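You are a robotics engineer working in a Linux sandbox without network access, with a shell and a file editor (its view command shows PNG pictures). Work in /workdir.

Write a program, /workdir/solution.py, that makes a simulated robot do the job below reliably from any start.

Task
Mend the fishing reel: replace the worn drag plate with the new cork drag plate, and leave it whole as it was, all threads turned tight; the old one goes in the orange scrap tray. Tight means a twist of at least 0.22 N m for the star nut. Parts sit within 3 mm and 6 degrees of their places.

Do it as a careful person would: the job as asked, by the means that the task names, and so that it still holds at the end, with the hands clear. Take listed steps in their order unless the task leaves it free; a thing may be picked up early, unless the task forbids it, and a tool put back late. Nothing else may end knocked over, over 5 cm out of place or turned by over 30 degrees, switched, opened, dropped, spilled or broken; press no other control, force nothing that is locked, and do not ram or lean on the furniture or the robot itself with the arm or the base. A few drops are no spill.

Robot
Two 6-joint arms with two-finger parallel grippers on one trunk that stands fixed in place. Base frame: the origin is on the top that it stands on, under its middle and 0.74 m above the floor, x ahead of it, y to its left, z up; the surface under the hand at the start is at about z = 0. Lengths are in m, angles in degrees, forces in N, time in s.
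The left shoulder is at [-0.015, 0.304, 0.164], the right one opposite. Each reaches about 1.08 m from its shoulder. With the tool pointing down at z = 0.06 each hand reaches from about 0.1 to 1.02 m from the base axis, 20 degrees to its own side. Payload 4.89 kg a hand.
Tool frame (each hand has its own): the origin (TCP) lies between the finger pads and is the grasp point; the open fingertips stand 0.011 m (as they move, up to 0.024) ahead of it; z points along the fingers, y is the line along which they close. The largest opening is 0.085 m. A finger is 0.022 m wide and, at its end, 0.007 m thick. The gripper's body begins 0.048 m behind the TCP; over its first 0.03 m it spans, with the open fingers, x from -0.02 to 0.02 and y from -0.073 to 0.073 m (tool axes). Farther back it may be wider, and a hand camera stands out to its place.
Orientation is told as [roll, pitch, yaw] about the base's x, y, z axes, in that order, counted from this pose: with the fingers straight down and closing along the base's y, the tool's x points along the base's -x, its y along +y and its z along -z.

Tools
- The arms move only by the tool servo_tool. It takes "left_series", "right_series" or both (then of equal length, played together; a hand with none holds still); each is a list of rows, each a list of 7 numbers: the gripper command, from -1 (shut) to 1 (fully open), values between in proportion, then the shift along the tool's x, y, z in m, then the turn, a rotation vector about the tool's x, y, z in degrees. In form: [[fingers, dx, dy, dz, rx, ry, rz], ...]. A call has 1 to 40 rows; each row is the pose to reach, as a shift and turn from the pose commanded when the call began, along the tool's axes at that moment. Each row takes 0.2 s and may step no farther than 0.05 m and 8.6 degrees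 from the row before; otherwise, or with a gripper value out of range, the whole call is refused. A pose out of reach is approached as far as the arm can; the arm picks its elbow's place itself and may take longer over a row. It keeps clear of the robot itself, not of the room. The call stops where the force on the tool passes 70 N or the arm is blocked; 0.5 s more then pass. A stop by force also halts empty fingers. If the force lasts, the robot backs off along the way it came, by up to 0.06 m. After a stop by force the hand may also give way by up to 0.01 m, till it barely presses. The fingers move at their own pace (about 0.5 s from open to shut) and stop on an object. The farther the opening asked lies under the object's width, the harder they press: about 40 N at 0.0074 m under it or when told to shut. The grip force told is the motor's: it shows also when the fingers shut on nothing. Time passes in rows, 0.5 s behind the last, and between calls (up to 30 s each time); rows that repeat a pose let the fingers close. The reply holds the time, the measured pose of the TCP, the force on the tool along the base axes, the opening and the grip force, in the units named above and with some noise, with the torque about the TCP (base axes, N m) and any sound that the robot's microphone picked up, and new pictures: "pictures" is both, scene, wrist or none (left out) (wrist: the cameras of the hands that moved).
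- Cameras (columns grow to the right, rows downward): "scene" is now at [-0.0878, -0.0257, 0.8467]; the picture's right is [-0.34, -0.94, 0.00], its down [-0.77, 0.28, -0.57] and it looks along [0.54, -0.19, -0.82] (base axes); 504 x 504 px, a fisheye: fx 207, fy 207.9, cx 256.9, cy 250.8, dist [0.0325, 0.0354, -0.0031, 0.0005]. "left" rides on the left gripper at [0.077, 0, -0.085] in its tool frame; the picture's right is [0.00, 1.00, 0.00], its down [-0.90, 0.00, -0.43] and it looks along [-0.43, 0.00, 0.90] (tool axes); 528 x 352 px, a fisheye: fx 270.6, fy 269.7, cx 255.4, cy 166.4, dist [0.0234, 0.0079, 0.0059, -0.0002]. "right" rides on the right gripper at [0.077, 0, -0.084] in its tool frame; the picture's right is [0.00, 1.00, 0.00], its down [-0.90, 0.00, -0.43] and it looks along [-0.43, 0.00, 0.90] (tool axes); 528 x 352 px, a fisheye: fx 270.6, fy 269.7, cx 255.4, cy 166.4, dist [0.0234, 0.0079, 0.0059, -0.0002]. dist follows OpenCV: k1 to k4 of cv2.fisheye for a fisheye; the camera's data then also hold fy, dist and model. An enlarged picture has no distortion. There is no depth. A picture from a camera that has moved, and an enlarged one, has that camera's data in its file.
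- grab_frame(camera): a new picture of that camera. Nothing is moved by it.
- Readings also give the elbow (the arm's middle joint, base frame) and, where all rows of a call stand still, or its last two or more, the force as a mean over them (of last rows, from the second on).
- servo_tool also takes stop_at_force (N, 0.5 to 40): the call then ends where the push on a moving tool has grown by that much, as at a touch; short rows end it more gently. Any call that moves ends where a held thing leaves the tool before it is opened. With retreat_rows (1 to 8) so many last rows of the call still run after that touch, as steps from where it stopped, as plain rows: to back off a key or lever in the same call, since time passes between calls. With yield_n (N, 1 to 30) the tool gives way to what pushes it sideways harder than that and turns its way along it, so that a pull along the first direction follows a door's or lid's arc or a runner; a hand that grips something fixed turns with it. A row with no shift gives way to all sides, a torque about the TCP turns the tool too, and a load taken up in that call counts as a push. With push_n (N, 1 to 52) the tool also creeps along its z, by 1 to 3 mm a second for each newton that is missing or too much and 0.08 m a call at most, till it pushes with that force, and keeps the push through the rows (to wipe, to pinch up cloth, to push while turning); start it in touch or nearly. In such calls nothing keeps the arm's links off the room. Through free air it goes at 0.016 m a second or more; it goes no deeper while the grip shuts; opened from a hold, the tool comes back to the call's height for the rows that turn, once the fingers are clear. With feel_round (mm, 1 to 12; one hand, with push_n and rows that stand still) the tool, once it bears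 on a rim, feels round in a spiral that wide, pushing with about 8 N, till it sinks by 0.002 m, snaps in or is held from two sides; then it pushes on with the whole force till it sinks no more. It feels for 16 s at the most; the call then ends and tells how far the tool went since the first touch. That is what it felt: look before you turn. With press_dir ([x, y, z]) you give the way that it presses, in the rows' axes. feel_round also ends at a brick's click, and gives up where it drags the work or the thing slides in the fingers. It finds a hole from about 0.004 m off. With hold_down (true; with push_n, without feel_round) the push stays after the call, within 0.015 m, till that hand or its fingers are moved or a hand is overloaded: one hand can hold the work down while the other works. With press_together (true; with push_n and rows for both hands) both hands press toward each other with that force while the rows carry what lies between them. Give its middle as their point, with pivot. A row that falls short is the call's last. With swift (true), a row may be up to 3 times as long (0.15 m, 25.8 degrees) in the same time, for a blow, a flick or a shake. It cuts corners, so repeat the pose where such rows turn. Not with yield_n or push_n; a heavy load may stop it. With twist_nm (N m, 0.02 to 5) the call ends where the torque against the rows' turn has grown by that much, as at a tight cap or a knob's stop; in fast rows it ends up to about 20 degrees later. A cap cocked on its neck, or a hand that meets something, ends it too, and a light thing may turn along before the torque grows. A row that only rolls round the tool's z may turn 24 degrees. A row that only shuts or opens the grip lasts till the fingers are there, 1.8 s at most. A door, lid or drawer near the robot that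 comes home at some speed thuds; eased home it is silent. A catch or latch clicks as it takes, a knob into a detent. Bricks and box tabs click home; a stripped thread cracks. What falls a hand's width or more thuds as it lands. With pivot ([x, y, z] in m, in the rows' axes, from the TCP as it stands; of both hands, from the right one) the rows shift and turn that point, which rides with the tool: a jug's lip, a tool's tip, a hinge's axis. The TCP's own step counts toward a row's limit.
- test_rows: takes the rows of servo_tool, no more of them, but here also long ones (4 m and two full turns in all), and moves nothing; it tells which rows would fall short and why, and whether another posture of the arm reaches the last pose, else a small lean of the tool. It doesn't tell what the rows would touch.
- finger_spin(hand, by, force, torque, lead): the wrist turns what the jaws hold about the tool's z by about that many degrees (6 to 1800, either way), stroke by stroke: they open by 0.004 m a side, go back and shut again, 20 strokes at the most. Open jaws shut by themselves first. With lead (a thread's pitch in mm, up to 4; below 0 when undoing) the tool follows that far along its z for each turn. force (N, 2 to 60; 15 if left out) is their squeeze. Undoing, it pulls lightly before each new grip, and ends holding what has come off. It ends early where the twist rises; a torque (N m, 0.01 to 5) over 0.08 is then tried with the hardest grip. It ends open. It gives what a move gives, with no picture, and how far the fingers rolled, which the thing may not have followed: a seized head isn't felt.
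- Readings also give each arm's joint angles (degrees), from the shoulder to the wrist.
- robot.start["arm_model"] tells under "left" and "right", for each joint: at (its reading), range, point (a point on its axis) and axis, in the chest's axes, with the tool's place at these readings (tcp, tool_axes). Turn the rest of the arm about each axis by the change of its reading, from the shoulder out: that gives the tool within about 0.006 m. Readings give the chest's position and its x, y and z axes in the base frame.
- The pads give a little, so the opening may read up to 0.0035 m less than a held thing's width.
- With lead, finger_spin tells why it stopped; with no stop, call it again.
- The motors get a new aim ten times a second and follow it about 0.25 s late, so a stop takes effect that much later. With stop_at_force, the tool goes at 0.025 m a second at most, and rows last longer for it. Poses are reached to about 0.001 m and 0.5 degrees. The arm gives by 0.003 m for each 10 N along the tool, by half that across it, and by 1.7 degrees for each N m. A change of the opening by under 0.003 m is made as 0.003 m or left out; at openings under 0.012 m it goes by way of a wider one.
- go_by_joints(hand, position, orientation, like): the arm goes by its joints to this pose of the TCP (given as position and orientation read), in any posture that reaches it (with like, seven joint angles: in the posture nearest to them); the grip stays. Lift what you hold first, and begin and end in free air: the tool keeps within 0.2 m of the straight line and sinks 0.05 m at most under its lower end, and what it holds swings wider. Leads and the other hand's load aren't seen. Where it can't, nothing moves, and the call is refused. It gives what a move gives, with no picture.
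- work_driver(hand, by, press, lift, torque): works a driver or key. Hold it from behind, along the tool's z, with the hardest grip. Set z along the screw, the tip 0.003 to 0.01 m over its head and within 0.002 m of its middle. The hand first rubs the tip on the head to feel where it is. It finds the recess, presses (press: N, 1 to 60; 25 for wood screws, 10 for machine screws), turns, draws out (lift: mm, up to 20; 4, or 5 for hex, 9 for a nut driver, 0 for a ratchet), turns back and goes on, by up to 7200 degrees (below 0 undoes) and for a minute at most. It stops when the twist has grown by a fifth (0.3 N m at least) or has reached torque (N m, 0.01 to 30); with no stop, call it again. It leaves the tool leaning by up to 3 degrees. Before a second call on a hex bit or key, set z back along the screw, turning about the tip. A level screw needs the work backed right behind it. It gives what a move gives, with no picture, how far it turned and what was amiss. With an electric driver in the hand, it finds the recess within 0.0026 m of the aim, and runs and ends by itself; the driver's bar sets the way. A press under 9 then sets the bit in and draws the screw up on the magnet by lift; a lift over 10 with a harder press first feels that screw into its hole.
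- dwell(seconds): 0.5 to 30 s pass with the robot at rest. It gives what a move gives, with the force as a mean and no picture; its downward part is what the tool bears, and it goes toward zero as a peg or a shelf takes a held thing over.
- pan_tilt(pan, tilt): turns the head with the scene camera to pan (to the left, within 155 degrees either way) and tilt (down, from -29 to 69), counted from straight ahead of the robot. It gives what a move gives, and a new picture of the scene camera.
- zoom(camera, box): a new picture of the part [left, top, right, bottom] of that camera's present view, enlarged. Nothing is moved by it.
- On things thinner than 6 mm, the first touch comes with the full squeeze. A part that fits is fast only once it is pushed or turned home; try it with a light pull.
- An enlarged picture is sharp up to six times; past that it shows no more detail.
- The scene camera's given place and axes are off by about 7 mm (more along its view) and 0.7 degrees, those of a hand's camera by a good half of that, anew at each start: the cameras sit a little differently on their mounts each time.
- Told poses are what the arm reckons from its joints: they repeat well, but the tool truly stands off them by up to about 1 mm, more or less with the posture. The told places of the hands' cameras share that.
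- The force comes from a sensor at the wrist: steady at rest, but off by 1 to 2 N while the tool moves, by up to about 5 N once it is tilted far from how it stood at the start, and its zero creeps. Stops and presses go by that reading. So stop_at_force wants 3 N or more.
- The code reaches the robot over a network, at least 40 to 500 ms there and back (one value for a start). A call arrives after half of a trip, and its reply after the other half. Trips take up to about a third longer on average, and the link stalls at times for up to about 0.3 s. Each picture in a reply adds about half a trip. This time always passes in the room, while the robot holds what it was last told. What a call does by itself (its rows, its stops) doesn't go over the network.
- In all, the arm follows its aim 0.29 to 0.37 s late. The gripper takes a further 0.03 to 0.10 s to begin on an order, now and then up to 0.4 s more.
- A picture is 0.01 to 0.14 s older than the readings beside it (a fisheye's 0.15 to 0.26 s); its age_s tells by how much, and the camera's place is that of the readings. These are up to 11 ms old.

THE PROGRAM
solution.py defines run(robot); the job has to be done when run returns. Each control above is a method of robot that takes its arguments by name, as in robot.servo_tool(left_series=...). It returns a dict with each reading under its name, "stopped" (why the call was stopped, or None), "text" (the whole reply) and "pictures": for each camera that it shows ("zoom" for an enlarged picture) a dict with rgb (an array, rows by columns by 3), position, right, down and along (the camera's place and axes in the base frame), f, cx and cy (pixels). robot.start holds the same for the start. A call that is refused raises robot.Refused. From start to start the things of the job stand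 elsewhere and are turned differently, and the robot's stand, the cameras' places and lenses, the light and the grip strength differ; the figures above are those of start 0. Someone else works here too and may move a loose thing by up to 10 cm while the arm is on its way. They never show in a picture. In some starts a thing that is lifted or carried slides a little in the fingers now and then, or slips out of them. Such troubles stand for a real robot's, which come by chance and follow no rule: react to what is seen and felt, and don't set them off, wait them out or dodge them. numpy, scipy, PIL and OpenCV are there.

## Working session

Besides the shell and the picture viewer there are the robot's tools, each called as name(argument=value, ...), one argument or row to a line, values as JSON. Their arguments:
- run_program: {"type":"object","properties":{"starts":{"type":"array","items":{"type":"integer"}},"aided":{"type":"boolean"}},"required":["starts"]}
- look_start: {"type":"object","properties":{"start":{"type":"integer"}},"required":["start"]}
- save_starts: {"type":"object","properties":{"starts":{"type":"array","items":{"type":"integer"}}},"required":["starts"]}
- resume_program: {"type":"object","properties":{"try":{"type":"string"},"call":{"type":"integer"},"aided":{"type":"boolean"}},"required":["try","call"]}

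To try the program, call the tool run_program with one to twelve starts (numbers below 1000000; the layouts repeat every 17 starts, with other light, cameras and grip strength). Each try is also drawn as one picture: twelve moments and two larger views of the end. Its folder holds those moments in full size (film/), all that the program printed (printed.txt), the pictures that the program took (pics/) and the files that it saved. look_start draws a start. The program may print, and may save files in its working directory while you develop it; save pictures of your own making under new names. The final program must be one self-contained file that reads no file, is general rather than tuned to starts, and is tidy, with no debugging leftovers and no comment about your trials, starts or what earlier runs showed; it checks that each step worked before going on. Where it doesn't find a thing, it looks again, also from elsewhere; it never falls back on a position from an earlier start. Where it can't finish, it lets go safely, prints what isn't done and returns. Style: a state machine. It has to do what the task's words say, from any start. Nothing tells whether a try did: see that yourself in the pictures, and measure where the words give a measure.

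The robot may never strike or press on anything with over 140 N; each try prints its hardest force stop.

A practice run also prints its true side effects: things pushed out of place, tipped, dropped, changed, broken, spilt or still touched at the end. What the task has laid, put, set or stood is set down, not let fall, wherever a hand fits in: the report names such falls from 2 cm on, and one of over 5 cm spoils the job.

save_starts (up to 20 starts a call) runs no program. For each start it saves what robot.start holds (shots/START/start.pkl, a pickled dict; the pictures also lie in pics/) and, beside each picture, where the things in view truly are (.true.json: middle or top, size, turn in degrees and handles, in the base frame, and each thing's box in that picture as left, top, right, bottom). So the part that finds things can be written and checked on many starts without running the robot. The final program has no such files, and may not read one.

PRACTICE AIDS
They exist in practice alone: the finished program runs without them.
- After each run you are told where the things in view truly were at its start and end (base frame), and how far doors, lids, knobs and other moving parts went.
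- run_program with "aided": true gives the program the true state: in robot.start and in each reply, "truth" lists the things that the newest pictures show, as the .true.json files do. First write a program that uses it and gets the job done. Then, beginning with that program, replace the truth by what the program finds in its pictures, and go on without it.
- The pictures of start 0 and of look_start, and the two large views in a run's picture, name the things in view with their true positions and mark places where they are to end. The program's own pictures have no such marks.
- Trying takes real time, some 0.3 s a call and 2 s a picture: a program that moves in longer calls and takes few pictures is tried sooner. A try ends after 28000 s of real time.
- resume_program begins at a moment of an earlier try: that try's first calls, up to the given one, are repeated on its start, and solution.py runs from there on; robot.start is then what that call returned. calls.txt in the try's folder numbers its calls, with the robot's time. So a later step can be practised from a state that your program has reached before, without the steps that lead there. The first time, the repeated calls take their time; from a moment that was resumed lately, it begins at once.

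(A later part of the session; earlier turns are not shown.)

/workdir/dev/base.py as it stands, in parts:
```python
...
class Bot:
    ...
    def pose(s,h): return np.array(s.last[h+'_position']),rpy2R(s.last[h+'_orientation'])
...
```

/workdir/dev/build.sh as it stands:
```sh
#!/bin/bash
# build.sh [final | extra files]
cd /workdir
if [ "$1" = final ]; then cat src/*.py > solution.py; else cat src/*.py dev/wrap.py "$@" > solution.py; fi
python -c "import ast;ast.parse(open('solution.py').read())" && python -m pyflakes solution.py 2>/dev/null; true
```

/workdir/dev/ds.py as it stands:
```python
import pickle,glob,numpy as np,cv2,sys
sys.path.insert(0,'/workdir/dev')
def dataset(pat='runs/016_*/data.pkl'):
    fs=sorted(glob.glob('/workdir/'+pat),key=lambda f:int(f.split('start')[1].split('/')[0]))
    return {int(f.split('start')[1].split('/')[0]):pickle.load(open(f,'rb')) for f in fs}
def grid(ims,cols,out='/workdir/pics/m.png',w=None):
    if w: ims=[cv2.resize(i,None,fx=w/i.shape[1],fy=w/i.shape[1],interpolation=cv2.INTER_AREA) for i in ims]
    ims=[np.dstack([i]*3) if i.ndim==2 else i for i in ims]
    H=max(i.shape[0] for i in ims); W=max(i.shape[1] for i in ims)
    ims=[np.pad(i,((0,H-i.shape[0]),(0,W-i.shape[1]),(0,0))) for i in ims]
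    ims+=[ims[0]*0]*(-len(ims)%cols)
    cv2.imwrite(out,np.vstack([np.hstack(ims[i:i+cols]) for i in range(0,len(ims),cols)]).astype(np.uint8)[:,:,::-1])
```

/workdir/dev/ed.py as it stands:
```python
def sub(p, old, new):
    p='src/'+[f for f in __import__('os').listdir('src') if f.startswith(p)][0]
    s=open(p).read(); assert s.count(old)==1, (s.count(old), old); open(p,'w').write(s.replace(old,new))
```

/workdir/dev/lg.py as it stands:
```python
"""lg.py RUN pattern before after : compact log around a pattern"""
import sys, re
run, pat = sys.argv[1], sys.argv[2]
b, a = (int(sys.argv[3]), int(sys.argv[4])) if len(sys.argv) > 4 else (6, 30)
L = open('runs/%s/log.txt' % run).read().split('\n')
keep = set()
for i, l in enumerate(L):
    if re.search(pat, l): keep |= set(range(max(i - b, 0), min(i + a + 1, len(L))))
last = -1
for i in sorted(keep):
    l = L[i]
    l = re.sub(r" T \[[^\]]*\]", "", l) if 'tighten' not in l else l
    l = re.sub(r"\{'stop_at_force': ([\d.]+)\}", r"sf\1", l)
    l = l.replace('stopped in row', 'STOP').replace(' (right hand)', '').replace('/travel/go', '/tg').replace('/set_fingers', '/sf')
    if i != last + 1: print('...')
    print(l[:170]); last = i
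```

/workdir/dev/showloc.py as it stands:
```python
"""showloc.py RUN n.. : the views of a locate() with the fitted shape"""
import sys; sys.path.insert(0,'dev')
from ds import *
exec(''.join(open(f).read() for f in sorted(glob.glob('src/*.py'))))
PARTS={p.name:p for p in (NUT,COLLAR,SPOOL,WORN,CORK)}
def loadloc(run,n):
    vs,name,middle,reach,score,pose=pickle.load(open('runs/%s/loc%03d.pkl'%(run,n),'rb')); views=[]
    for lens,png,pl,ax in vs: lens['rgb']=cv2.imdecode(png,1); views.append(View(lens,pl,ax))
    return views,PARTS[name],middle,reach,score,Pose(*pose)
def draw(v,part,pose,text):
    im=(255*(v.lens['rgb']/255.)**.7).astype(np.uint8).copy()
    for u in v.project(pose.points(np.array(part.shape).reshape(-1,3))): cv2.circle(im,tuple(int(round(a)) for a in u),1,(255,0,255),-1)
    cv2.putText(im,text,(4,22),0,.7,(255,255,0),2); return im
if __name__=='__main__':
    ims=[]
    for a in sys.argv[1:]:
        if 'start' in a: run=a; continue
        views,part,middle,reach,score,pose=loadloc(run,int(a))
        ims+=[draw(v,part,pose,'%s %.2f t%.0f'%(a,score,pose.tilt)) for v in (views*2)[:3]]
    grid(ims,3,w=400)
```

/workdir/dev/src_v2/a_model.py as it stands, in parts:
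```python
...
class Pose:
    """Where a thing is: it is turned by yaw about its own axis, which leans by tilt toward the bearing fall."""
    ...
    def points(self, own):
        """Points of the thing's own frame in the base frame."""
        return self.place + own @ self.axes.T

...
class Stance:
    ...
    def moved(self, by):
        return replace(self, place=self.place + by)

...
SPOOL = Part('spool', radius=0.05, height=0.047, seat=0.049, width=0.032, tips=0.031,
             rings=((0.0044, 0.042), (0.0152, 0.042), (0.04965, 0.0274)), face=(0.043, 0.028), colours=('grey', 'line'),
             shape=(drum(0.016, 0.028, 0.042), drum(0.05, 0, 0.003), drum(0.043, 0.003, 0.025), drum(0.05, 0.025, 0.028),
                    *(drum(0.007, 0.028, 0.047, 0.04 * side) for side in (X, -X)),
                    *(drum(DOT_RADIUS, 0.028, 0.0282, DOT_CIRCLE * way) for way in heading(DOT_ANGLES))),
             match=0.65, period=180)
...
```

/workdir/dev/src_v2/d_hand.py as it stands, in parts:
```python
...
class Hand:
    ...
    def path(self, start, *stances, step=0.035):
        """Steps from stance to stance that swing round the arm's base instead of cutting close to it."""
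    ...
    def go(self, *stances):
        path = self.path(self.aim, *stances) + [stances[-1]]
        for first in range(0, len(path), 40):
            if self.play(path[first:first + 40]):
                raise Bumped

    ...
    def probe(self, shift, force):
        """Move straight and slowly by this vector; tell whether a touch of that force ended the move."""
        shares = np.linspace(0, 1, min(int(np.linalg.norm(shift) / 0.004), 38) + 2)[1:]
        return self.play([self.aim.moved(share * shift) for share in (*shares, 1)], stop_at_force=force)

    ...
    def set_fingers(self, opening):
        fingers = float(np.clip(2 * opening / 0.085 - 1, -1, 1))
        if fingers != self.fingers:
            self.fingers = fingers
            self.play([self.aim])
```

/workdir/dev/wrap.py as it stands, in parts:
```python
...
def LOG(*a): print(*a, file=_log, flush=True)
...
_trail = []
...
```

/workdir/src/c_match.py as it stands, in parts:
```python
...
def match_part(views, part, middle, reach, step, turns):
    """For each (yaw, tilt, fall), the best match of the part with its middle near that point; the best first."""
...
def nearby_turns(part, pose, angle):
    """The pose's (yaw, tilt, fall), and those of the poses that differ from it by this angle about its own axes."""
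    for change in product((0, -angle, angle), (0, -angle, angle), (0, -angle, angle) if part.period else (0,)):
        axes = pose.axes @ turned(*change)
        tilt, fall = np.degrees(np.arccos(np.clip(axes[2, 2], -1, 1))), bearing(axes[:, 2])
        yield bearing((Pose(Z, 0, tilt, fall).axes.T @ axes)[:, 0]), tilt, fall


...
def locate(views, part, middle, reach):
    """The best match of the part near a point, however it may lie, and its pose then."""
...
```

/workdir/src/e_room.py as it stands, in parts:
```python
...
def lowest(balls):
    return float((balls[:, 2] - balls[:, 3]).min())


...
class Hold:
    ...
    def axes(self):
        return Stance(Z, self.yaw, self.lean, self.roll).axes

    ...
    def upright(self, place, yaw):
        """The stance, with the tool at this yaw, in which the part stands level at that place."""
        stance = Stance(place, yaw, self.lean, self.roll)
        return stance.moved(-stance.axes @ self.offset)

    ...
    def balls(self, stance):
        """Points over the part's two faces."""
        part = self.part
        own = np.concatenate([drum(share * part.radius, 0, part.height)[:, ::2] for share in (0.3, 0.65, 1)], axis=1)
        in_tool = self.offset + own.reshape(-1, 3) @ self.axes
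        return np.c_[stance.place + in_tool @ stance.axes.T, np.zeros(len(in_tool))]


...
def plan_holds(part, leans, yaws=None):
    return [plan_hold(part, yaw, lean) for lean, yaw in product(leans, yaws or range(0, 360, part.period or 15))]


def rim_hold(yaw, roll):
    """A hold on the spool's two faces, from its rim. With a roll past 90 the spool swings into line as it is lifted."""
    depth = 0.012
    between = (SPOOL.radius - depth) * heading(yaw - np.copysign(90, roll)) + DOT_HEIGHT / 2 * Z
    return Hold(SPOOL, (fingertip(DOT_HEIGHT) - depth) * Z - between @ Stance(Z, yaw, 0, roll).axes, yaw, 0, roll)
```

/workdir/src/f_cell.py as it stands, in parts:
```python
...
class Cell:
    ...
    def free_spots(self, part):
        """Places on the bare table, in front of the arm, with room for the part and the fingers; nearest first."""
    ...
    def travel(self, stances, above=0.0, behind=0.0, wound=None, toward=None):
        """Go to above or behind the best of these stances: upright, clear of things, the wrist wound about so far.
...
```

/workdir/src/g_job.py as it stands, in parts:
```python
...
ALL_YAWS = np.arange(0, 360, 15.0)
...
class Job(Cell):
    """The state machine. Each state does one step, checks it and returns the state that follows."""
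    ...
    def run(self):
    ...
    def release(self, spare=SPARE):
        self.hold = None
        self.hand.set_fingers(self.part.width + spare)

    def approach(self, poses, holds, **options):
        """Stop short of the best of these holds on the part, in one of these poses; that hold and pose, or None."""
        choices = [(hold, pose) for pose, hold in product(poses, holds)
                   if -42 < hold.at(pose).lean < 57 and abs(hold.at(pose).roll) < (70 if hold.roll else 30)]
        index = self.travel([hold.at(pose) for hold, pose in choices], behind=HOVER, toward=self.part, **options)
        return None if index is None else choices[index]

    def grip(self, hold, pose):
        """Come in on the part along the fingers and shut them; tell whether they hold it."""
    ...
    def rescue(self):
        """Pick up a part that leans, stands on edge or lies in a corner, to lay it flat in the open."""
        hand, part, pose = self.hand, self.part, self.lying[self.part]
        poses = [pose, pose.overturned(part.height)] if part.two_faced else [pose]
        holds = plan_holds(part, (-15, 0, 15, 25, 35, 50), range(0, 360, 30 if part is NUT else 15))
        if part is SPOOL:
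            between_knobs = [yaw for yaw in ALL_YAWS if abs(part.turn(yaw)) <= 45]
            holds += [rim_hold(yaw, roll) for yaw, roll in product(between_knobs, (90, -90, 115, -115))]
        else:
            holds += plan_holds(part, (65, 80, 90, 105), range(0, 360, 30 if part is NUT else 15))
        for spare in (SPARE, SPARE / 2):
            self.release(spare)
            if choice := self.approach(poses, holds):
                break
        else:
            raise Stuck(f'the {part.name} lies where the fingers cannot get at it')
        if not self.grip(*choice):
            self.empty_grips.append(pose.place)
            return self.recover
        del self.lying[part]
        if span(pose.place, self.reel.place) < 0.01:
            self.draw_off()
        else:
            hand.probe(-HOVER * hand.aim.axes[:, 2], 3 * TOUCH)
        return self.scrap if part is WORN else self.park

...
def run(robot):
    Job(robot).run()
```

```bash
cd /workdir; for s in 1 6 0; do echo s$s; grep -E " loc|rescue/grip/shut|rescue/probe|park/look_again" runs/032_start$s/log.txt | tail -n +2 | sed -e 's/recover.search.examine//; s/ T \[[^]]*\]//; s/\/set_fingers//; s/{.*}//; s/\/see_lying.see//' | cut -c1-135; done
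```

```text
s1
   see8 park/look_again collar OK [180.2 -100.0 0.0] off [-0.3 -0.2 0.0] edge [0.88 0.81] col 1.00 yaw 0.0
   see11 park/look_again spool OK [400.4 -220.1 0.0] off [0.2 -0.2 0.0] edge [0.89 0.6  0.64] col 0.90 yaw 119.8
   loc13  spool 3 at [406.0 -258.0 44.0] score 0.82 [415.0 -249.0 49.5] yaw 22 tilt 90 fall 16
148 261.1 rescue/grip/shut 1  [396.9 -221.3 88.2] [0.4, -39.4, -73.9] F [1.3, -2.0, -0.7] w27.9 f32 j111  
149 263.6 rescue/probe 9  [391.5 -202.9 110.7] [0.4, -39.3, -73.9] F [1.4, -1.6, -2.5] w27.9 f32 j114  
   see14 park/look_again spool OK [397.1 -224.3 0.0] off [-2.8 -4.3 0.0] edge [0.87 0.63 0.61] col 1.00 yaw 119.7
   loc16  spool 3 at [414.0 -322.0 44.0] score 0.75 [420.9 -324.5 48.8] yaw 88 tilt 90 fall -91
195 353.4 rescue/grip/shut 1  [457.1 -315.8 83.8] [-0.5, 45.9, -1.7] F [2.2, -0.7, -0.8] w27.9 f32 j-1  
196 356.0 rescue/probe 9  [478.5 -316.1 104.7] [-0.5, 45.8, -1.7] F [1.1, -0.4, -2.6] w27.9 f32 j-1  
   see17 park/look_again spool OK [398.5 -215.8 0.0] off [-1.4 3.8 0.0] edge [0.89 0.59 0.67] col 0.96 yaw 27.3
s6
   see8 park/look_again collar OK [209.9 -139.6 0.0] off [-0.1 -0.1 0.0] edge [0.84 0.66] col 1.00 yaw 0.0
   see11 park/look_again spool OK [189.9 -40.4 0.0] off [0.1 -0.7 0.0] edge [0.81 0.51 0.56] col 0.88 yaw 104.8
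   loc13  spool 3 at [166.0 -58.0 34.0] score 0.77 [173.7 -57.1 48.5] yaw 95 tilt 93 fall 90
160 255.6 rescue/grip/shut 1  [212.1 -65.2 81.2] [-4.3, 49.7, -3.4] F [-1.3, -1.8, 0.7] w27.9 f44 j23  
161 258.1 rescue/probe 9  [234.6 -64.5 100.1] [-4.3, 49.6, -3.5] F [-2.0, -2.3, -1.8] w27.9 f43 j22  
   see14 park/look_again spool NO [358.3 -250.3 0.0] off [-1.5 -12.0 0.0] edge [0.06 0.06 0.04] col 0.96 
   loc16  spool 3 at [358.0 -254.0 24.0] score 0.97 [358.0 -251.4 23.2] yaw 43 tilt 0 fall 0
   loc19  spool 3 at [146.0 -46.0 34.0] score 0.75 [151.0 -26.5 52.1] yaw 66 tilt 90 fall 90
231 384.2 rescue/grip/shut 1  [168.7 -36.7 98.8] [-0.5, -20.7, -179.8] F [-0.8, -0.5, 0.5] w27.9 f43 j-137  
232 386.7 rescue/probe 9  [179.6 -36.6 126.7] [-0.5, -20.6, -179.8] F [-1.1, -1.5, -1.5] w27.9 f44 j-138  
   see20 park/look_again spool OK [192.6 -32.5 0.0] off [2.2 7.5 0.0] edge [0.88 0.57 0.6 ] col 1.00 yaw 161.1
   loc22  spool 3 at [310.0 42.0 54.0] score 0.74 [305.0 53.9 49.0] yaw 54 tilt 90 fall 133
279 465.4 rescue/grip/shut 1  [309.1 44.7 98.8] [0.5, -3.3, 42.5] F [-0.2, -0.4, 0.4] w27.9 f44 j4  
280 467.9 rescue/probe 9  [308.2 42.5 128.6] [0.4, -3.3, 42.5] F [-0.1, -0.7, -1.9] w27.9 f44 j4  
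   see23 park/look_again spool OK [187.8 -39.6 0.0] off [-2.3 0.1 0.0] edge [0.88 0.58 0.59] col 0.98 yaw 131.9
   loc25  spool 3 at [462.0 94.0 44.0] score 0.74 [461.0 107.4 49.3] yaw -9 tilt 89 fall 107
328 543.8 rescue/grip/shut 1  [467.6 98.2 99.4] [-0.5, -4.1, -163.4] F [0.3, -0.4, -0.1] w27.9 f43 j-157  
329 546.3 rescue/probe 9  [469.7 99.4 129.0] [-0.4, -4.1, -163.5] F [0.2, -0.7, -1.8] w27.9 f44 j-157  
   see26 park/look_again spool OK [193.2 -34.5 0.0] off [2.9 5.4 0.0] edge [0.88 0.56 0.62] col 0.94 yaw 103.3
s0
   see8 park/look_again collar OK [299.9 -249.6 0.0] off [-0.1 -0.1 0.0] edge [0.8  0.61] col 1.00 yaw 0.0
   see11 park/look_again spool OK [439.9 -300.0 0.0] off [-0.4 -0.2 0.0] edge [0.85 0.5  0.61] col 0.92 yaw 90.2
   loc13  spool 3 at [562.0 -378.0 54.0] score 0.79 [572.0 -368.5 49.5] yaw 126 tilt 91 fall 60
148 275.2 rescue/grip/shut 1  [571.8 -378.0 99.6] [-1.0, 5.5, -29.7] F [-0.4, 0.6, 0.8] w27.9 f40 j19  
149 277.9 rescue/probe 9  [574.4 -378.7 128.9] [-1.0, 5.4, -29.7] F [0.0, 0.7, -1.7] w27.9 f40 j19  
   see14 park/look_again spool OK [441.9 -293.7 0.0] off [1.4 6.1 0.0] edge [0.86 0.55 0.52] col 1.00 yaw 135.5
   loc16  spool 3 at [558.0 -342.0 44.0] score 0.74 [568.2 -349.9 50.6] yaw 82 tilt 90 fall -61
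194 358.8 rescue/grip/shut 1  [557.1 -344.7 100.0] [0.3, 8.7, -151.3] F [0.3, -0.8, 0.4] w27.9 f40 j142  
195 361.5 rescue/probe 9  [552.9 -347.4 129.2] [0.2, 8.7, -151.3] F [0.1, -0.9, -2.0] w27.9 f40 j142  
   see17 park/look_again spool OK [432.9 -296.6 0.0] off [-6.9 3.7 0.0] edge [0.84 0.47 0.69] col 1.00 yaw 104.4
   loc19  spool 3 at [526.0 -386.0 44.0] score 0.74 [528.6 -379.6 49.3] yaw 117 tilt 91 fall 46
241 450.7 rescue/grip/shut 1  [519.6 -383.2 99.1] [-0.9, -4.3, -43.8] F [0.0, 0.1, -0.1] w27.9 f40 j33  
242 453.4 rescue/probe 9  [518.1 -381.5 128.9] [-0.9, -4.3, -43.8] F [0.8, 0.3, -2.0] w27.9 f40 j33  
   see20 park/look_again spool OK [442.7 -299.5 0.0] off [2.6 0.6 0.0] edge [0.86 0.55 0.55] col 1.00 yaw 132.8
   loc22  spool 3 at [490.0 -306.0 44.0] score 0.72 [490.0 -306.0 49.0] yaw 19 tilt 91 fall -91
288 537.8 rescue/grip/shut 1  [485.8 -297.6 99.5] [1.1, -4.8, -0.9] F [0.5, -0.1, 0.5] w27.9 f40 j-1  
289 540.5 rescue/probe 9  [483.6 -298.0 128.7] [1.1, -4.8, -0.9] F [0.8, -0.2, -1.5] w27.9 f40 j-1  
   see23 park/look_again spool OK [442.7 -303.5 0.0] off [2.4 -3.5 0.0] edge [0.85 0.59 0.54] col 1.00 yaw 58.0
```

```bash
cd /workdir; cat > dev/x8.py <<'E'


# ======== dev: lay the spool upside down again and again, then let the program put it right
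def experiment(job):
    rng = np.random.default_rng(int(job.robot.start['pictures']['right']['rgb'].sum()) + 2)
    hand, decide, park, count = job.hand, job.decide, job.park, []
    def _decide():
        if SPOOL not in job.lying: return decide()
        if count: return None
        job.part = SPOOL; count.append(1); job.release()
        choice = job.approach([job.lying[SPOOL]], plan_holds(SPOOL, [-20], [0, 180, 15, 165, -15, 195]))
        if choice is None or not job.grip(*choice): _trail.append('nogrip'); return None
        del job.lying[SPOOL]; hold = job.hold; spots = job.free_spots(SPOOL)[:150]
        for k in rng.permutation(len(spots))[:8]:
            sts = [replace(hold, lean=70).upright(spots[k], yaw) for yaw in rng.choice(ALL_YAWS, 6)]
            if job.travel([s.moved(-lowest(job.balls(s)) * Z) for s in sts], above=0.02) is not None: break
        hand.probe(-0.04 * Z, 4); hand.set_fingers(0.08); job.hold = None
        job.lying[SPOOL] = Pose(spots[k]); hand.go(hand.aim.moved(-0.07 * hand.aim.axes[:, 2]))
        return job.recover
    def _park():
        if job.hold.roll and len(count) < 6:
            count.append(1); job.hold = rim_hold(job.hold.yaw, -job.hold.roll); spots = job.free_spots(SPOOL)[:200]
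            for k in rng.permutation(len(spots))[:8]:
                sts = [replace(job.hold, roll=0.55 * job.hold.roll).upright(spots[k], yaw) for yaw in rng.choice(ALL_YAWS, 4)]
                if job.travel([s.moved(-lowest(job.balls(s)) * Z) for s in sts], above=0.02) is not None: break
            hand.probe(-0.04 * Z, 4); job.release(0.05); hand.go(hand.aim.moved(-0.07 * hand.aim.axes[:, 2]))
            job.lying[SPOOL] = Pose(spots[k]); _trail.append('FLIP'); LOG('FLIP')
            return job.recover
        return park()
    job.decide, job.park = _decide, _park
    Job.run(job)
E
dev/build.sh dev/x8.py
```

```text
(no output)
```

run_program(
  starts=[1,6,0,12],
)

```text
start 1: the program ran to its end; ended at 333 s after 180 calls; force stops 0; side effects: none; picture: runs/033_start1/film.png
truly, at the start (base frame, m): new cork drag plate middle [0.166, -0.323, 0.005], turned 158.0 degrees; reel spool middle [0.251, -0.173, 0.072], turned -45.0 degrees; brass collar middle [0.251, -0.173, 0.097], turned -45.0 degrees; star nut middle [0.251, -0.173, 0.109], turned -45.0 degrees; scrap top [0.473, -0.453, 0.004], turned -31.0 degrees; reel leaflet middle [0.427, 0.029, 0.133], turned -34.0 degrees; orange scrap tray middle [0.473, -0.453, 0.01], turned -31.0 degrees
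truly, at the end (base frame, m): new cork drag plate middle [0.166, -0.323, 0.005], turned 158.0 degrees; reel spool middle [0.515, -0.318, 0.023], turned 120.0 degrees; brass collar middle [0.18, -0.1, 0.006], turned -45.0 degrees; star nut middle [0.309, -0.27, 0.006], turned 165.0 degrees; worn drag plate middle [0.251, -0.173, 0.045], turned -45.0 degrees; scrap top [0.473, -0.453, 0.004], turned -31.0 degrees; orange scrap tray middle [0.473, -0.453, 0.01], turned -31.0 degrees; reel leaflet middle [0.427, 0.029, 0.133], turned -34.0 degrees; blue fishing line spool middle [0.813, -0.261, 0.011], turned -45.0 degrees
Not done, because the spool lies where the fingers cannot get at it: the cork plate is not on the reel; the spool is not on the reel; the collar is not on the reel; the star nut is not on the reel; the worn plate is not in the tray; the star nut has not been tightened.
t=333 calls=180 setbacks=0 rescue:spoo FLIP rescue:spoo Stuck@rescue:spoo give_up:spoo

start 6: the program ran to its end; ended at 559 s after 316 calls; force stops 0; side effects: none; picture: runs/033_start6/film.png
truly, at the start (base frame, m): new cork drag plate middle [0.255, -0.245, 0.005], turned -8.0 degrees; reel spool middle [0.305, -0.1, 0.072], turned -90.0 degrees; brass collar middle [0.305, -0.1, 0.097], turned -90.0 degrees; star nut middle [0.305, -0.1, 0.109], turned -90.0 degrees; scrap top [0.425, -0.449, 0.004], turned -85.0 degrees; blue fishing line spool middle [0.64, -0.56, 0.011], turned -90.0 degrees; reel leaflet middle [0.616, -0.103, 0.133], turned -103.0 degrees; orange scrap tray middle [0.425, -0.449, 0.01], turned -85.0 degrees
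truly, at the end (base frame, m): new cork drag plate middle [0.255, -0.245, 0.005], turned -8.0 degrees; reel spool middle [0.167, -0.052, 0.024], turned 31.0 degrees; brass collar middle [0.21, -0.14, 0.006], turned -165.0 degrees; star nut middle [0.25, 0.0, 0.006], turned 120.0 degrees; worn drag plate middle [0.305, -0.1, 0.045], turned -90.0 degrees; scrap top [0.425, -0.449, 0.004], turned -85.0 degrees; reel leaflet middle [0.616, -0.103, 0.133], turned -103.0 degrees; orange scrap tray middle [0.425, -0.449, 0.01], turned -85.0 degrees
t=559 calls=316 setbacks=0 rescue:spoo FLIP rescue:spoo FLIP rescue:spoo FLIP rescue:spoo FLIP rescue:spoo FLIP rescue:spoo

start 0: the program ran to its end; ended at 606 s after 316 calls; force stops 0; side effects: none; picture: runs/033_start0/film.png
truly, at the start (base frame, m): new cork drag plate middle [0.234, -0.204, 0.005], turned 114.0 degrees; reel spool middle [0.18, -0.102, 0.072], turned -45.0 degrees; brass collar middle [0.18, -0.102, 0.097], turned -45.0 degrees; star nut middle [0.18, -0.102, 0.109], turned -45.0 degrees; scrap top [0.364, -0.412, 0.004], turned -47.0 degrees; reel leaflet middle [0.37, 0.003, 0.133], turned -47.0 degrees; blue fishing line spool middle [0.742, -0.191, 0.011], turned -45.0 degrees; orange scrap tray middle [0.364, -0.412, 0.01], turned -47.0 degrees
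truly, at the end (base frame, m): new cork drag plate middle [0.234, -0.204, 0.005], turned 114.0 degrees; reel spool middle [0.444, -0.304, 0.024], turned -112.0 degrees; brass collar middle [0.3, -0.25, 0.006], turned -90.0 degrees; star nut middle [0.32, -0.18, 0.006], turned 150.0 degrees; worn drag plate middle [0.18, -0.102, 0.045], turned -45.0 degrees; scrap top [0.364, -0.412, 0.004], turned -47.0 degrees; orange scrap tray middle [0.364, -0.412, 0.01], turned -47.0 degrees; reel leaflet middle [0.37, 0.003, 0.133], turned -47.0 degrees; blue fishing line spool middle [0.742, -0.191, 0.011], turned -45.0 degrees
t=605 calls=316 setbacks=0 rescue:spoo FLIP rescue:spoo FLIP rescue:spoo FLIP rescue:spoo FLIP rescue:spoo FLIP rescue:spoo

start 12: the program ran to its end; ended at 592 s after 333 calls; force stops 0; side effects: none; picture: runs/033_start12/film.png
truly, at the start (base frame, m): new cork drag plate middle [0.13, -0.276, 0.005], turned 10.0 degrees; reel spool middle [0.305, -0.15, 0.072], turned -90.0 degrees; brass collar middle [0.305, -0.15, 0.097], turned -90.0 degrees; star nut middle [0.305, -0.15, 0.109], turned -90.0 degrees; scrap top [0.321, -0.354, 0.004], turned -94.0 degrees; reel leaflet middle [0.617, -0.034, 0.133], turned -95.0 degrees; blue fishing line spool middle [0.64, -0.61, 0.011], turned -90.0 degrees; orange scrap tray middle [0.321, -0.354, 0.01], turned -94.0 degrees
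truly, at the end (base frame, m): new cork drag plate middle [0.13, -0.276, 0.005], turned 10.0 degrees; reel spool middle [0.344, -0.003, 0.024], turned 135.0 degrees; brass collar middle [0.21, -0.11, 0.006], turned -105.0 degrees; star nut middle [0.25, -0.05, 0.006], turned 120.0 degrees; worn drag plate middle [0.305, -0.15, 0.045], turned -90.0 degrees; scrap top [0.321, -0.354, 0.004], turned -94.0 degrees; reel leaflet middle [0.617, -0.034, 0.133], turned -95.0 degrees; orange scrap tray middle [0.321, -0.354, 0.01], turned -94.0 degrees
t=592 calls=333 setbacks=1 Slipped@lift_off:spoo rescue:spoo FLIP rescue:spoo FLIP rescue:spoo FLIP rescue:spoo FLIP rescue:spoo FLIP rescue:spoo
```

```bash
cd /workdir; for s in 1 6 0 12; do echo s$s; grep -E " loc|rescue/grip/shut|rescue/probe" runs/033_start$s/log.txt | tail -n +4 | sed -e 's/recover.search.examine.*score//; s/ T \[[^]]*\]//; s/\/set_fingers//; s/{.*}//; s/^[0-9]* [0-9.]* rescue//' | cut -c1-105; done
```

```text
s1
   loc15  0.94 [517.8 -316.6 24.3] yaw 106 tilt 172 fall -158
s6
   loc15  0.99 [410.9 35.6 26.1] yaw 53 tilt 156 fall 136
/grip/shut 1  [388.4 66.9 60.5] [41.8, -3.2, -141.3] F [0.8, -0.7, 3.5] w35.4 f44 j-156  
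/probe 9  [376.5 83.0 81.3] [41.2, -3.3, -141.2] F [1.1, -0.8, 0.3] w29.9 f43 j-154  
   loc17  0.96 [346.5 36.9 24.0] yaw -8 tilt 155 fall 81
/grip/shut 1  [352.4 74.3 59.4] [41.0, 0.1, 171.3] F [0.1, -1.6, 5.4] w36.4 f43 j-112  
/probe 9  [355.2 93.6 81.0] [40.8, -0.1, 171.3] F [0.2, -2.3, 2.1] w29.9 f38 j-111  
   loc19  1.01 [202.0 81.0 25.6] yaw -173 tilt 155 fall -90
/grip/shut 1  [208.7 43.6 61.4] [-41.0, -3.2, -173.0] F [-1.6, -1.2, 5.1] w35.7 f42 j-141  
/probe 9  [212.5 24.5 82.5] [-40.5, -3.3, -173.1] F [-1.5, -0.4, 1.3] w29.9 f39 j-144  
   loc21  0.99 [435.9 82.0 26.1] yaw 89 tilt 156 fall 169
/grip/shut 1  [397.5 85.7 61.7] [-42.2, -2.0, 83.1] F [0.0, -0.2, 4.3] w34.7 f43 j-33  
/probe 9  [377.6 87.2 81.8] [-41.5, -1.9, 83.1] F [1.1, 0.3, 0.0] w29.6 f38 j-31  
   loc23  0.91 [326.5 75.9 23.0] yaw -175 tilt 156 fall 96
/grip/shut 1  [322.7 115.0 57.9] [-42.1, -0.2, 6.6] F [0.9, 1.0, 6.4] w36.7 f43 j61  
/probe 9  [319.5 133.7 79.2] [-41.4, -0.3, 6.6] F [0.8, -1.0, 1.8] w30.3 f44 j62  
s0
   loc15  1.05 [605.6 -307.6 24.0] yaw 166 tilt 155 fall 75
/grip/shut 1  [629.2 -276.3 58.1] [-42.2, 6.7, -30.9] F [-0.3, 1.4, 6.4] w36.4 f39 j48  
/probe 9  [641.0 -260.3 79.2] [-41.7, 6.9, -30.9] F [0.7, 2.1, 2.1] w30.0 f39 j49  
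   loc17  1.13 [580.0 -239.4 24.0] yaw 57 tilt 157 fall -29
/grip/shut 1  [616.5 -256.0 57.7] [-42.8, -1.5, -115.0] F [0.7, -0.3, 7.6] w36.4 f40 j108  
/probe 9  [634.2 -263.1 78.6] [-42.5, -1.3, -115.4] F [-0.5, 0.5, 2.3] w30.4 f39 j107  
   loc19  1.12 [516.6 -279.0 24.3] yaw 90 tilt 157 fall -3
/grip/shut 1  [556.3 -283.7 58.3] [-42.4, 1.1, -96.0] F [1.8, 0.5, 7.5] w36.4 f39 j92  
/probe 9  [575.2 -286.4 79.3] [-41.7, 1.3, -95.9] F [-0.3, 0.9, 1.5] w30.4 f34 j92  
   loc21  1.04 [527.0 -299.4 24.1] yaw -105 tilt 155 fall -15
/grip/shut 1  [564.2 -308.6 58.8] [-41.1, -0.1, -104.2] F [1.0, -0.2, 6.5] w36.8 f39 j97  
/probe 9  [582.9 -313.6 80.8] [-40.7, -0.2, -104.2] F [-0.6, 0.7, 2.4] w30.4 f32 j97  
   loc23  1.04 [579.7 -357.1 28.0] yaw 64 tilt 156 fall -9
/grip/shut 1  [617.9 -360.5 62.3] [-41.5, -1.2, -96.3] F [0.4, 0.9, 5.9] w34.8 f39 j90  
/probe 9  [637.8 -362.6 83.3] [-41.1, -1.2, -96.3] F [-0.2, 0.8, 1.1] w29.6 f36 j90  
s12
   loc17  1.08 [308.4 65.0 24.5] yaw 125 tilt 157 fall -140
/grip/shut 1  [281.4 36.5 59.4] [-43.4, -2.1, 134.6] F [-0.7, -2.6, 3.6] w35.5 f36 j-85  
/probe 9  [266.9 22.0 79.6] [-42.7, -1.8, 134.6] F [0.5, -1.0, 0.2] w30.1 f32 j-85  
   loc19  1.04 [442.9 20.8 25.7] yaw -13 tilt 155 fall -92
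/grip/shut 1  [437.1 -17.0 61.9] [-41.5, 1.8, 173.0] F [-0.8, -2.1, 4.5] w35.2 f36 j-150  
/probe 9  [433.9 -36.3 81.9] [-40.7, 2.1, 173.1] F [-0.1, 0.5, -1.6] w30.1 f33 j-153  
   loc21  0.99 [458.0 -307.0 26.6] yaw 176 tilt 155 fall -81
/grip/shut 1  [463.0 -344.8 62.5] [-40.9, 0.4, -172.9] F [0.2, 2.8, 5.3] w35.2 f35 j136  
/probe 9  [464.6 -363.4 83.1] [-40.2, 1.0, -172.8] F [-1.1, 0.5, -1.9] w29.4 f34 j134  
   loc23  1.02 [335.6 42.0 24.3] yaw 125 tilt 156 fall 35
/grip/shut 1  [367.2 64.7 58.5] [-42.0, -0.2, -54.5] F [0.4, 1.3, 8.7] w36.5 f36 j95  
/probe 9  [383.6 76.1 80.5] [-41.5, -0.1, -54.6] F [-0.9, 0.6, 5.3] w30.1 f30 j95  
   loc25  1.01 [299.9 39.0 24.0] yaw 136 tilt 155 fall 45
/grip/shut 1  [328.3 64.5 59.3] [-41.3, 0.7, -47.3] F [0.8, 0.7, 8.0] w36.5 f36 j92  
/probe 9  [342.9 78.2 80.9] [-41.2, 0.7, -47.3] F [-0.2, -0.2, 5.8] w30.1 f29 j92  
```

```bash
cd /workdir; sed -i 's/(90, -90, 115, -115)/(90, -90, 125, -125)/' src/g_job.py; dev/build.sh dev/x8.py; python dev/showloc.py 033_start1 15
```

```text
(no output)
```

View /workdir/pics/m.png

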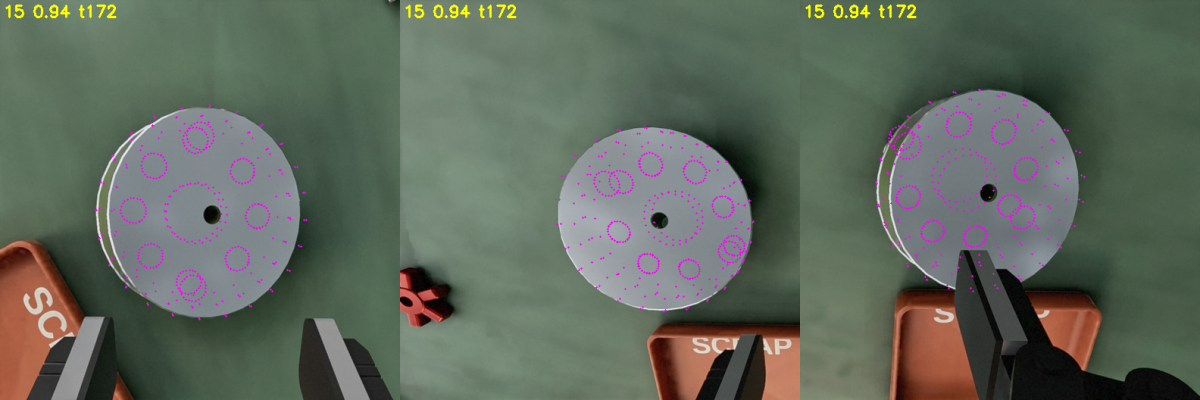

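run_program(
  starts=[1,3,10],
)

```text
start 1: the program ran to its end; ended at 241 s after 140 calls; force stops 0; side effects: none; picture: runs/034_start1/film.png
truly, at the start (base frame, m): new cork drag plate middle [0.166, -0.323, 0.005], turned 158.0 degrees; reel spool middle [0.251, -0.173, 0.072], turned -45.0 degrees; brass collar middle [0.251, -0.173, 0.097], turned -45.0 degrees; star nut middle [0.251, -0.173, 0.109], turned -45.0 degrees; scrap top [0.473, -0.453, 0.004], turned -31.0 degrees; reel leaflet middle [0.427, 0.029, 0.133], turned -34.0 degrees; orange scrap tray middle [0.473, -0.453, 0.01], turned -31.0 degrees
truly, at the end (base frame, m): new cork drag plate middle [0.166, -0.323, 0.005], turned 158.0 degrees; reel spool middle [0.394, -0.222, 0.024], turned -64.0 degrees; brass collar middle [0.18, -0.101, 0.006], turned -45.0 degrees; star nut middle [0.309, -0.27, 0.006], turned 165.0 degrees; worn drag plate middle [0.251, -0.173, 0.045], turned -45.0 degrees; scrap top [0.473, -0.453, 0.004], turned -31.0 degrees; reel leaflet middle [0.427, 0.029, 0.133], turned -34.0 degrees; orange scrap tray middle [0.473, -0.453, 0.01], turned -31.0 degrees; blue fishing line spool middle [0.813, -0.261, 0.011], turned -45.0 degrees
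t=224 calls=140 setbacks=1

start 3: the program ran to its end; ended at 616 s after 317 calls; force stops 0; side effects: none; picture: runs/034_start3/film.png
truly, at the start (base frame, m): new cork drag plate middle [0.242, -0.333, 0.005], turned -58.0 degrees; reel spool middle [0.251, -0.173, 0.072], turned -45.0 degrees; brass collar middle [0.251, -0.173, 0.097], turned -45.0 degrees; star nut middle [0.251, -0.173, 0.109], turned -45.0 degrees; scrap top [0.566, -0.314, 0.004], turned -30.0 degrees; reel leaflet middle [0.511, 0.038, 0.133], turned -46.0 degrees; orange scrap tray middle [0.566, -0.314, 0.01], turned -30.0 degrees
truly, at the end (base frame, m): new cork drag plate middle [0.242, -0.333, 0.005], turned -58.0 degrees; reel spool middle [0.208, -0.025, 0.024], turned -75.0 degrees; brass collar middle [0.17, -0.11, 0.006], turned -121.0 degrees; star nut middle [0.31, -0.27, 0.006], turned 165.0 degrees; worn drag plate middle [0.251, -0.173, 0.045], turned -45.0 degrees; scrap top [0.566, -0.314, 0.004], turned -30.0 degrees; reel leaflet middle [0.511, 0.038, 0.133], turned -46.0 degrees; orange scrap tray middle [0.566, -0.314, 0.01], turned -30.0 degrees
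t=615 calls=317 setbacks=0 rescue:spoo FLIP rescue:spoo FLIP rescue:spoo FLIP rescue:spoo FLIP rescue:spoo FLIP rescue:spoo

start 10: the program ran to its end; ended at 542 s after 319 calls; force stops 0; side effects: none; picture: runs/034_start10/film.png
truly, at the start (base frame, m): new cork drag plate middle [0.355, -0.026, 0.005], turned 111.0 degrees; reel spool middle [0.305, -0.15, 0.072], turned -90.0 degrees; brass collar middle [0.305, -0.15, 0.097], turned -90.0 degrees; star nut middle [0.305, -0.15, 0.109], turned -90.0 degrees; scrap top [0.251, -0.287, 0.004], turned 172.0 degrees; reel leaflet middle [0.588, -0.167, 0.133], turned -99.0 degrees; blue fishing line spool middle [0.64, -0.61, 0.011], turned -90.0 degrees
truly, at the end (base frame, m): new cork drag plate middle [0.355, -0.026, 0.005], turned 111.0 degrees; reel spool middle [0.392, -0.287, 0.024], turned -119.0 degrees; star nut middle [0.251, -0.05, 0.006], turned 15.0 degrees; worn drag plate middle [0.305, -0.15, 0.045], turned -90.0 degrees; scrap top [0.251, -0.287, 0.004], turned 172.0 degrees; orange scrap tray middle [0.251, -0.287, 0.01], turned 172.0 degrees; reel leaflet middle [0.588, -0.167, 0.133], turned -99.0 degrees
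t=542 calls=319 setbacks=0 rescue:spoo FLIP rescue:spoo FLIP rescue:spoo FLIP rescue:spoo FLIP rescue:spoo FLIP rescue:spoo
```

```bash
cd /workdir; nproc; cat > dev/ts2.py <<'E'
import sys,glob,time; sys.path.insert(0,'dev')
from showloc import *
from multiprocessing import Pool
cv2.setNumThreads(1)
def job(f):
    run=f.split('/')[1]; n=int(f[-7:-4]); views,part,m,r,sc,pose=loadloc(run,n)
    if sc<.5: return None
    p=pose; best=sc; k=0
    for angle,fine in ((10,16),(6,24),(3,32)):
        last=-1
        for k in range(4):
            s,p=match_part(views,part,p.points(part.height/2*Z),5*part.radius/fine,part.radius/fine,nearby_turns(part,p,angle))[0]
            if s<=last+.002: break
            last=s
    if s>sc+.02: return '%s %d %s %.2f tilt %.0f -> %.2f tilt %.0f'%(run,n,part.name,sc,pose.tilt,s,p.tilt)
    return ''
fs=sorted(glob.glob('runs/03[0134]*/loc*.pkl'))
with Pool(4) as P: out=P.map(job,fs)
print(sum(o is not None for o in out)); print('\n'.join(filter(None,out)))
E
time python dev/ts2.py; python dev/lg.py 034_start1 'grip/probe' 0 3 | tail -6 | cut -c1-170
```

```text
2
86
030_start219 20 worn plate 0.54 tilt 22 -> 0.64 tilt 6
031_start9 39 spool 1.06 tilt 156 -> 1.08 tilt 156
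033_start1 15 spool 0.94 tilt 172 -> 1.05 tilt 158
033_start12 19 spool 1.04 tilt 155 -> 1.09 tilt 154
033_start12 21 spool 0.99 tilt 155 -> 1.02 tilt 155
033_start12 23 spool 1.02 tilt 156 -> 1.04 tilt 156
034_start3 15 spool 1.02 tilt 156 -> 1.05 tilt 156
034_start3 23 spool 0.96 tilt 159 -> 1.01 tilt 155
104 183.4 lift_off/draw_off/probe 21 sf12.0 [250.8 -172.8 182.2] [0.2, -0.2, 134.9] F [0.9, -0.1, -2.8] w31.9 f31 j-108  
...
116 197.9 grip/probe 9 sf8.0 [401.1 -224.5 56.8] [-0.1, -20.2, 105.0] F [1.0, 0.7, -0.5] w50.3 f0 j-109  
117 199.7 grip/shut/sf 1  [401.1 -224.5 56.9] [-0.2, -20.1, 105.0] F [0.9, 0.6, -0.5] w31.5 f32 j-109  
119 201.4 travel/go 27  [409.2 -226.1 98.7] [-0.1, -9.5, 94.4] F [1.0, 0.7, -0.6] w0.0 f26 j-91 STOP 4: the held thing left the tool; the commanded pose is now the measur
== recover spool call 119
real	2m14.083s
user	4m4.645s
sys	0m4.856s
```

```bash
cd /workdir; python - <<'E'
import sys; sys.path.insert(0,'dev')
from ed import sub
sub('c_match', "((10, 16), (6, 24), (3, 32), (2, 32))", "((10, 16), (10, 16), (6, 24), (6, 24), (3, 32), (2, 32))")
E
python - <<'E'
import sys,glob,time; sys.path.insert(0,'dev')
from showloc import *
for run,n in (('033_start1',15),('030_start219',20),('034_start3',23),('028_start102',17)):
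    views,part,m,r,sc,pose=loadloc(run,n); t=time.time(); sc2,p=locate(views,part,m,r)
    print(run,'%.2f tilt %.0f -> %.2f tilt %.0f fall %.0f yaw %.0f'%(sc,pose.tilt,sc2,p.tilt,p.fall,p.yaw),np.round(1000*p.points(part.height/2*Z)),'%.1fs'%(time.time()-t))
E
dev/build.sh dev/x7.py
```

```text
033_start1 0.94 tilt 172 -> 1.04 tilt 156 fall -152 yaw 114 [ 517. -319.   24.] 21.3s
030_start219 0.54 tilt 22 -> 0.59 tilt 16 fall -160 yaw -8 [ 224. -296.   15.] 5.9s
034_start3 0.96 tilt 159 -> 0.93 tilt 154 fall -58 yaw -174 [ 418. -149.   30.] 20.8s
028_start102 0.95 tilt 9 -> 0.99 tilt 5 fall 180 yaw 0 [ 246. -145.    6.] 5.9s
```

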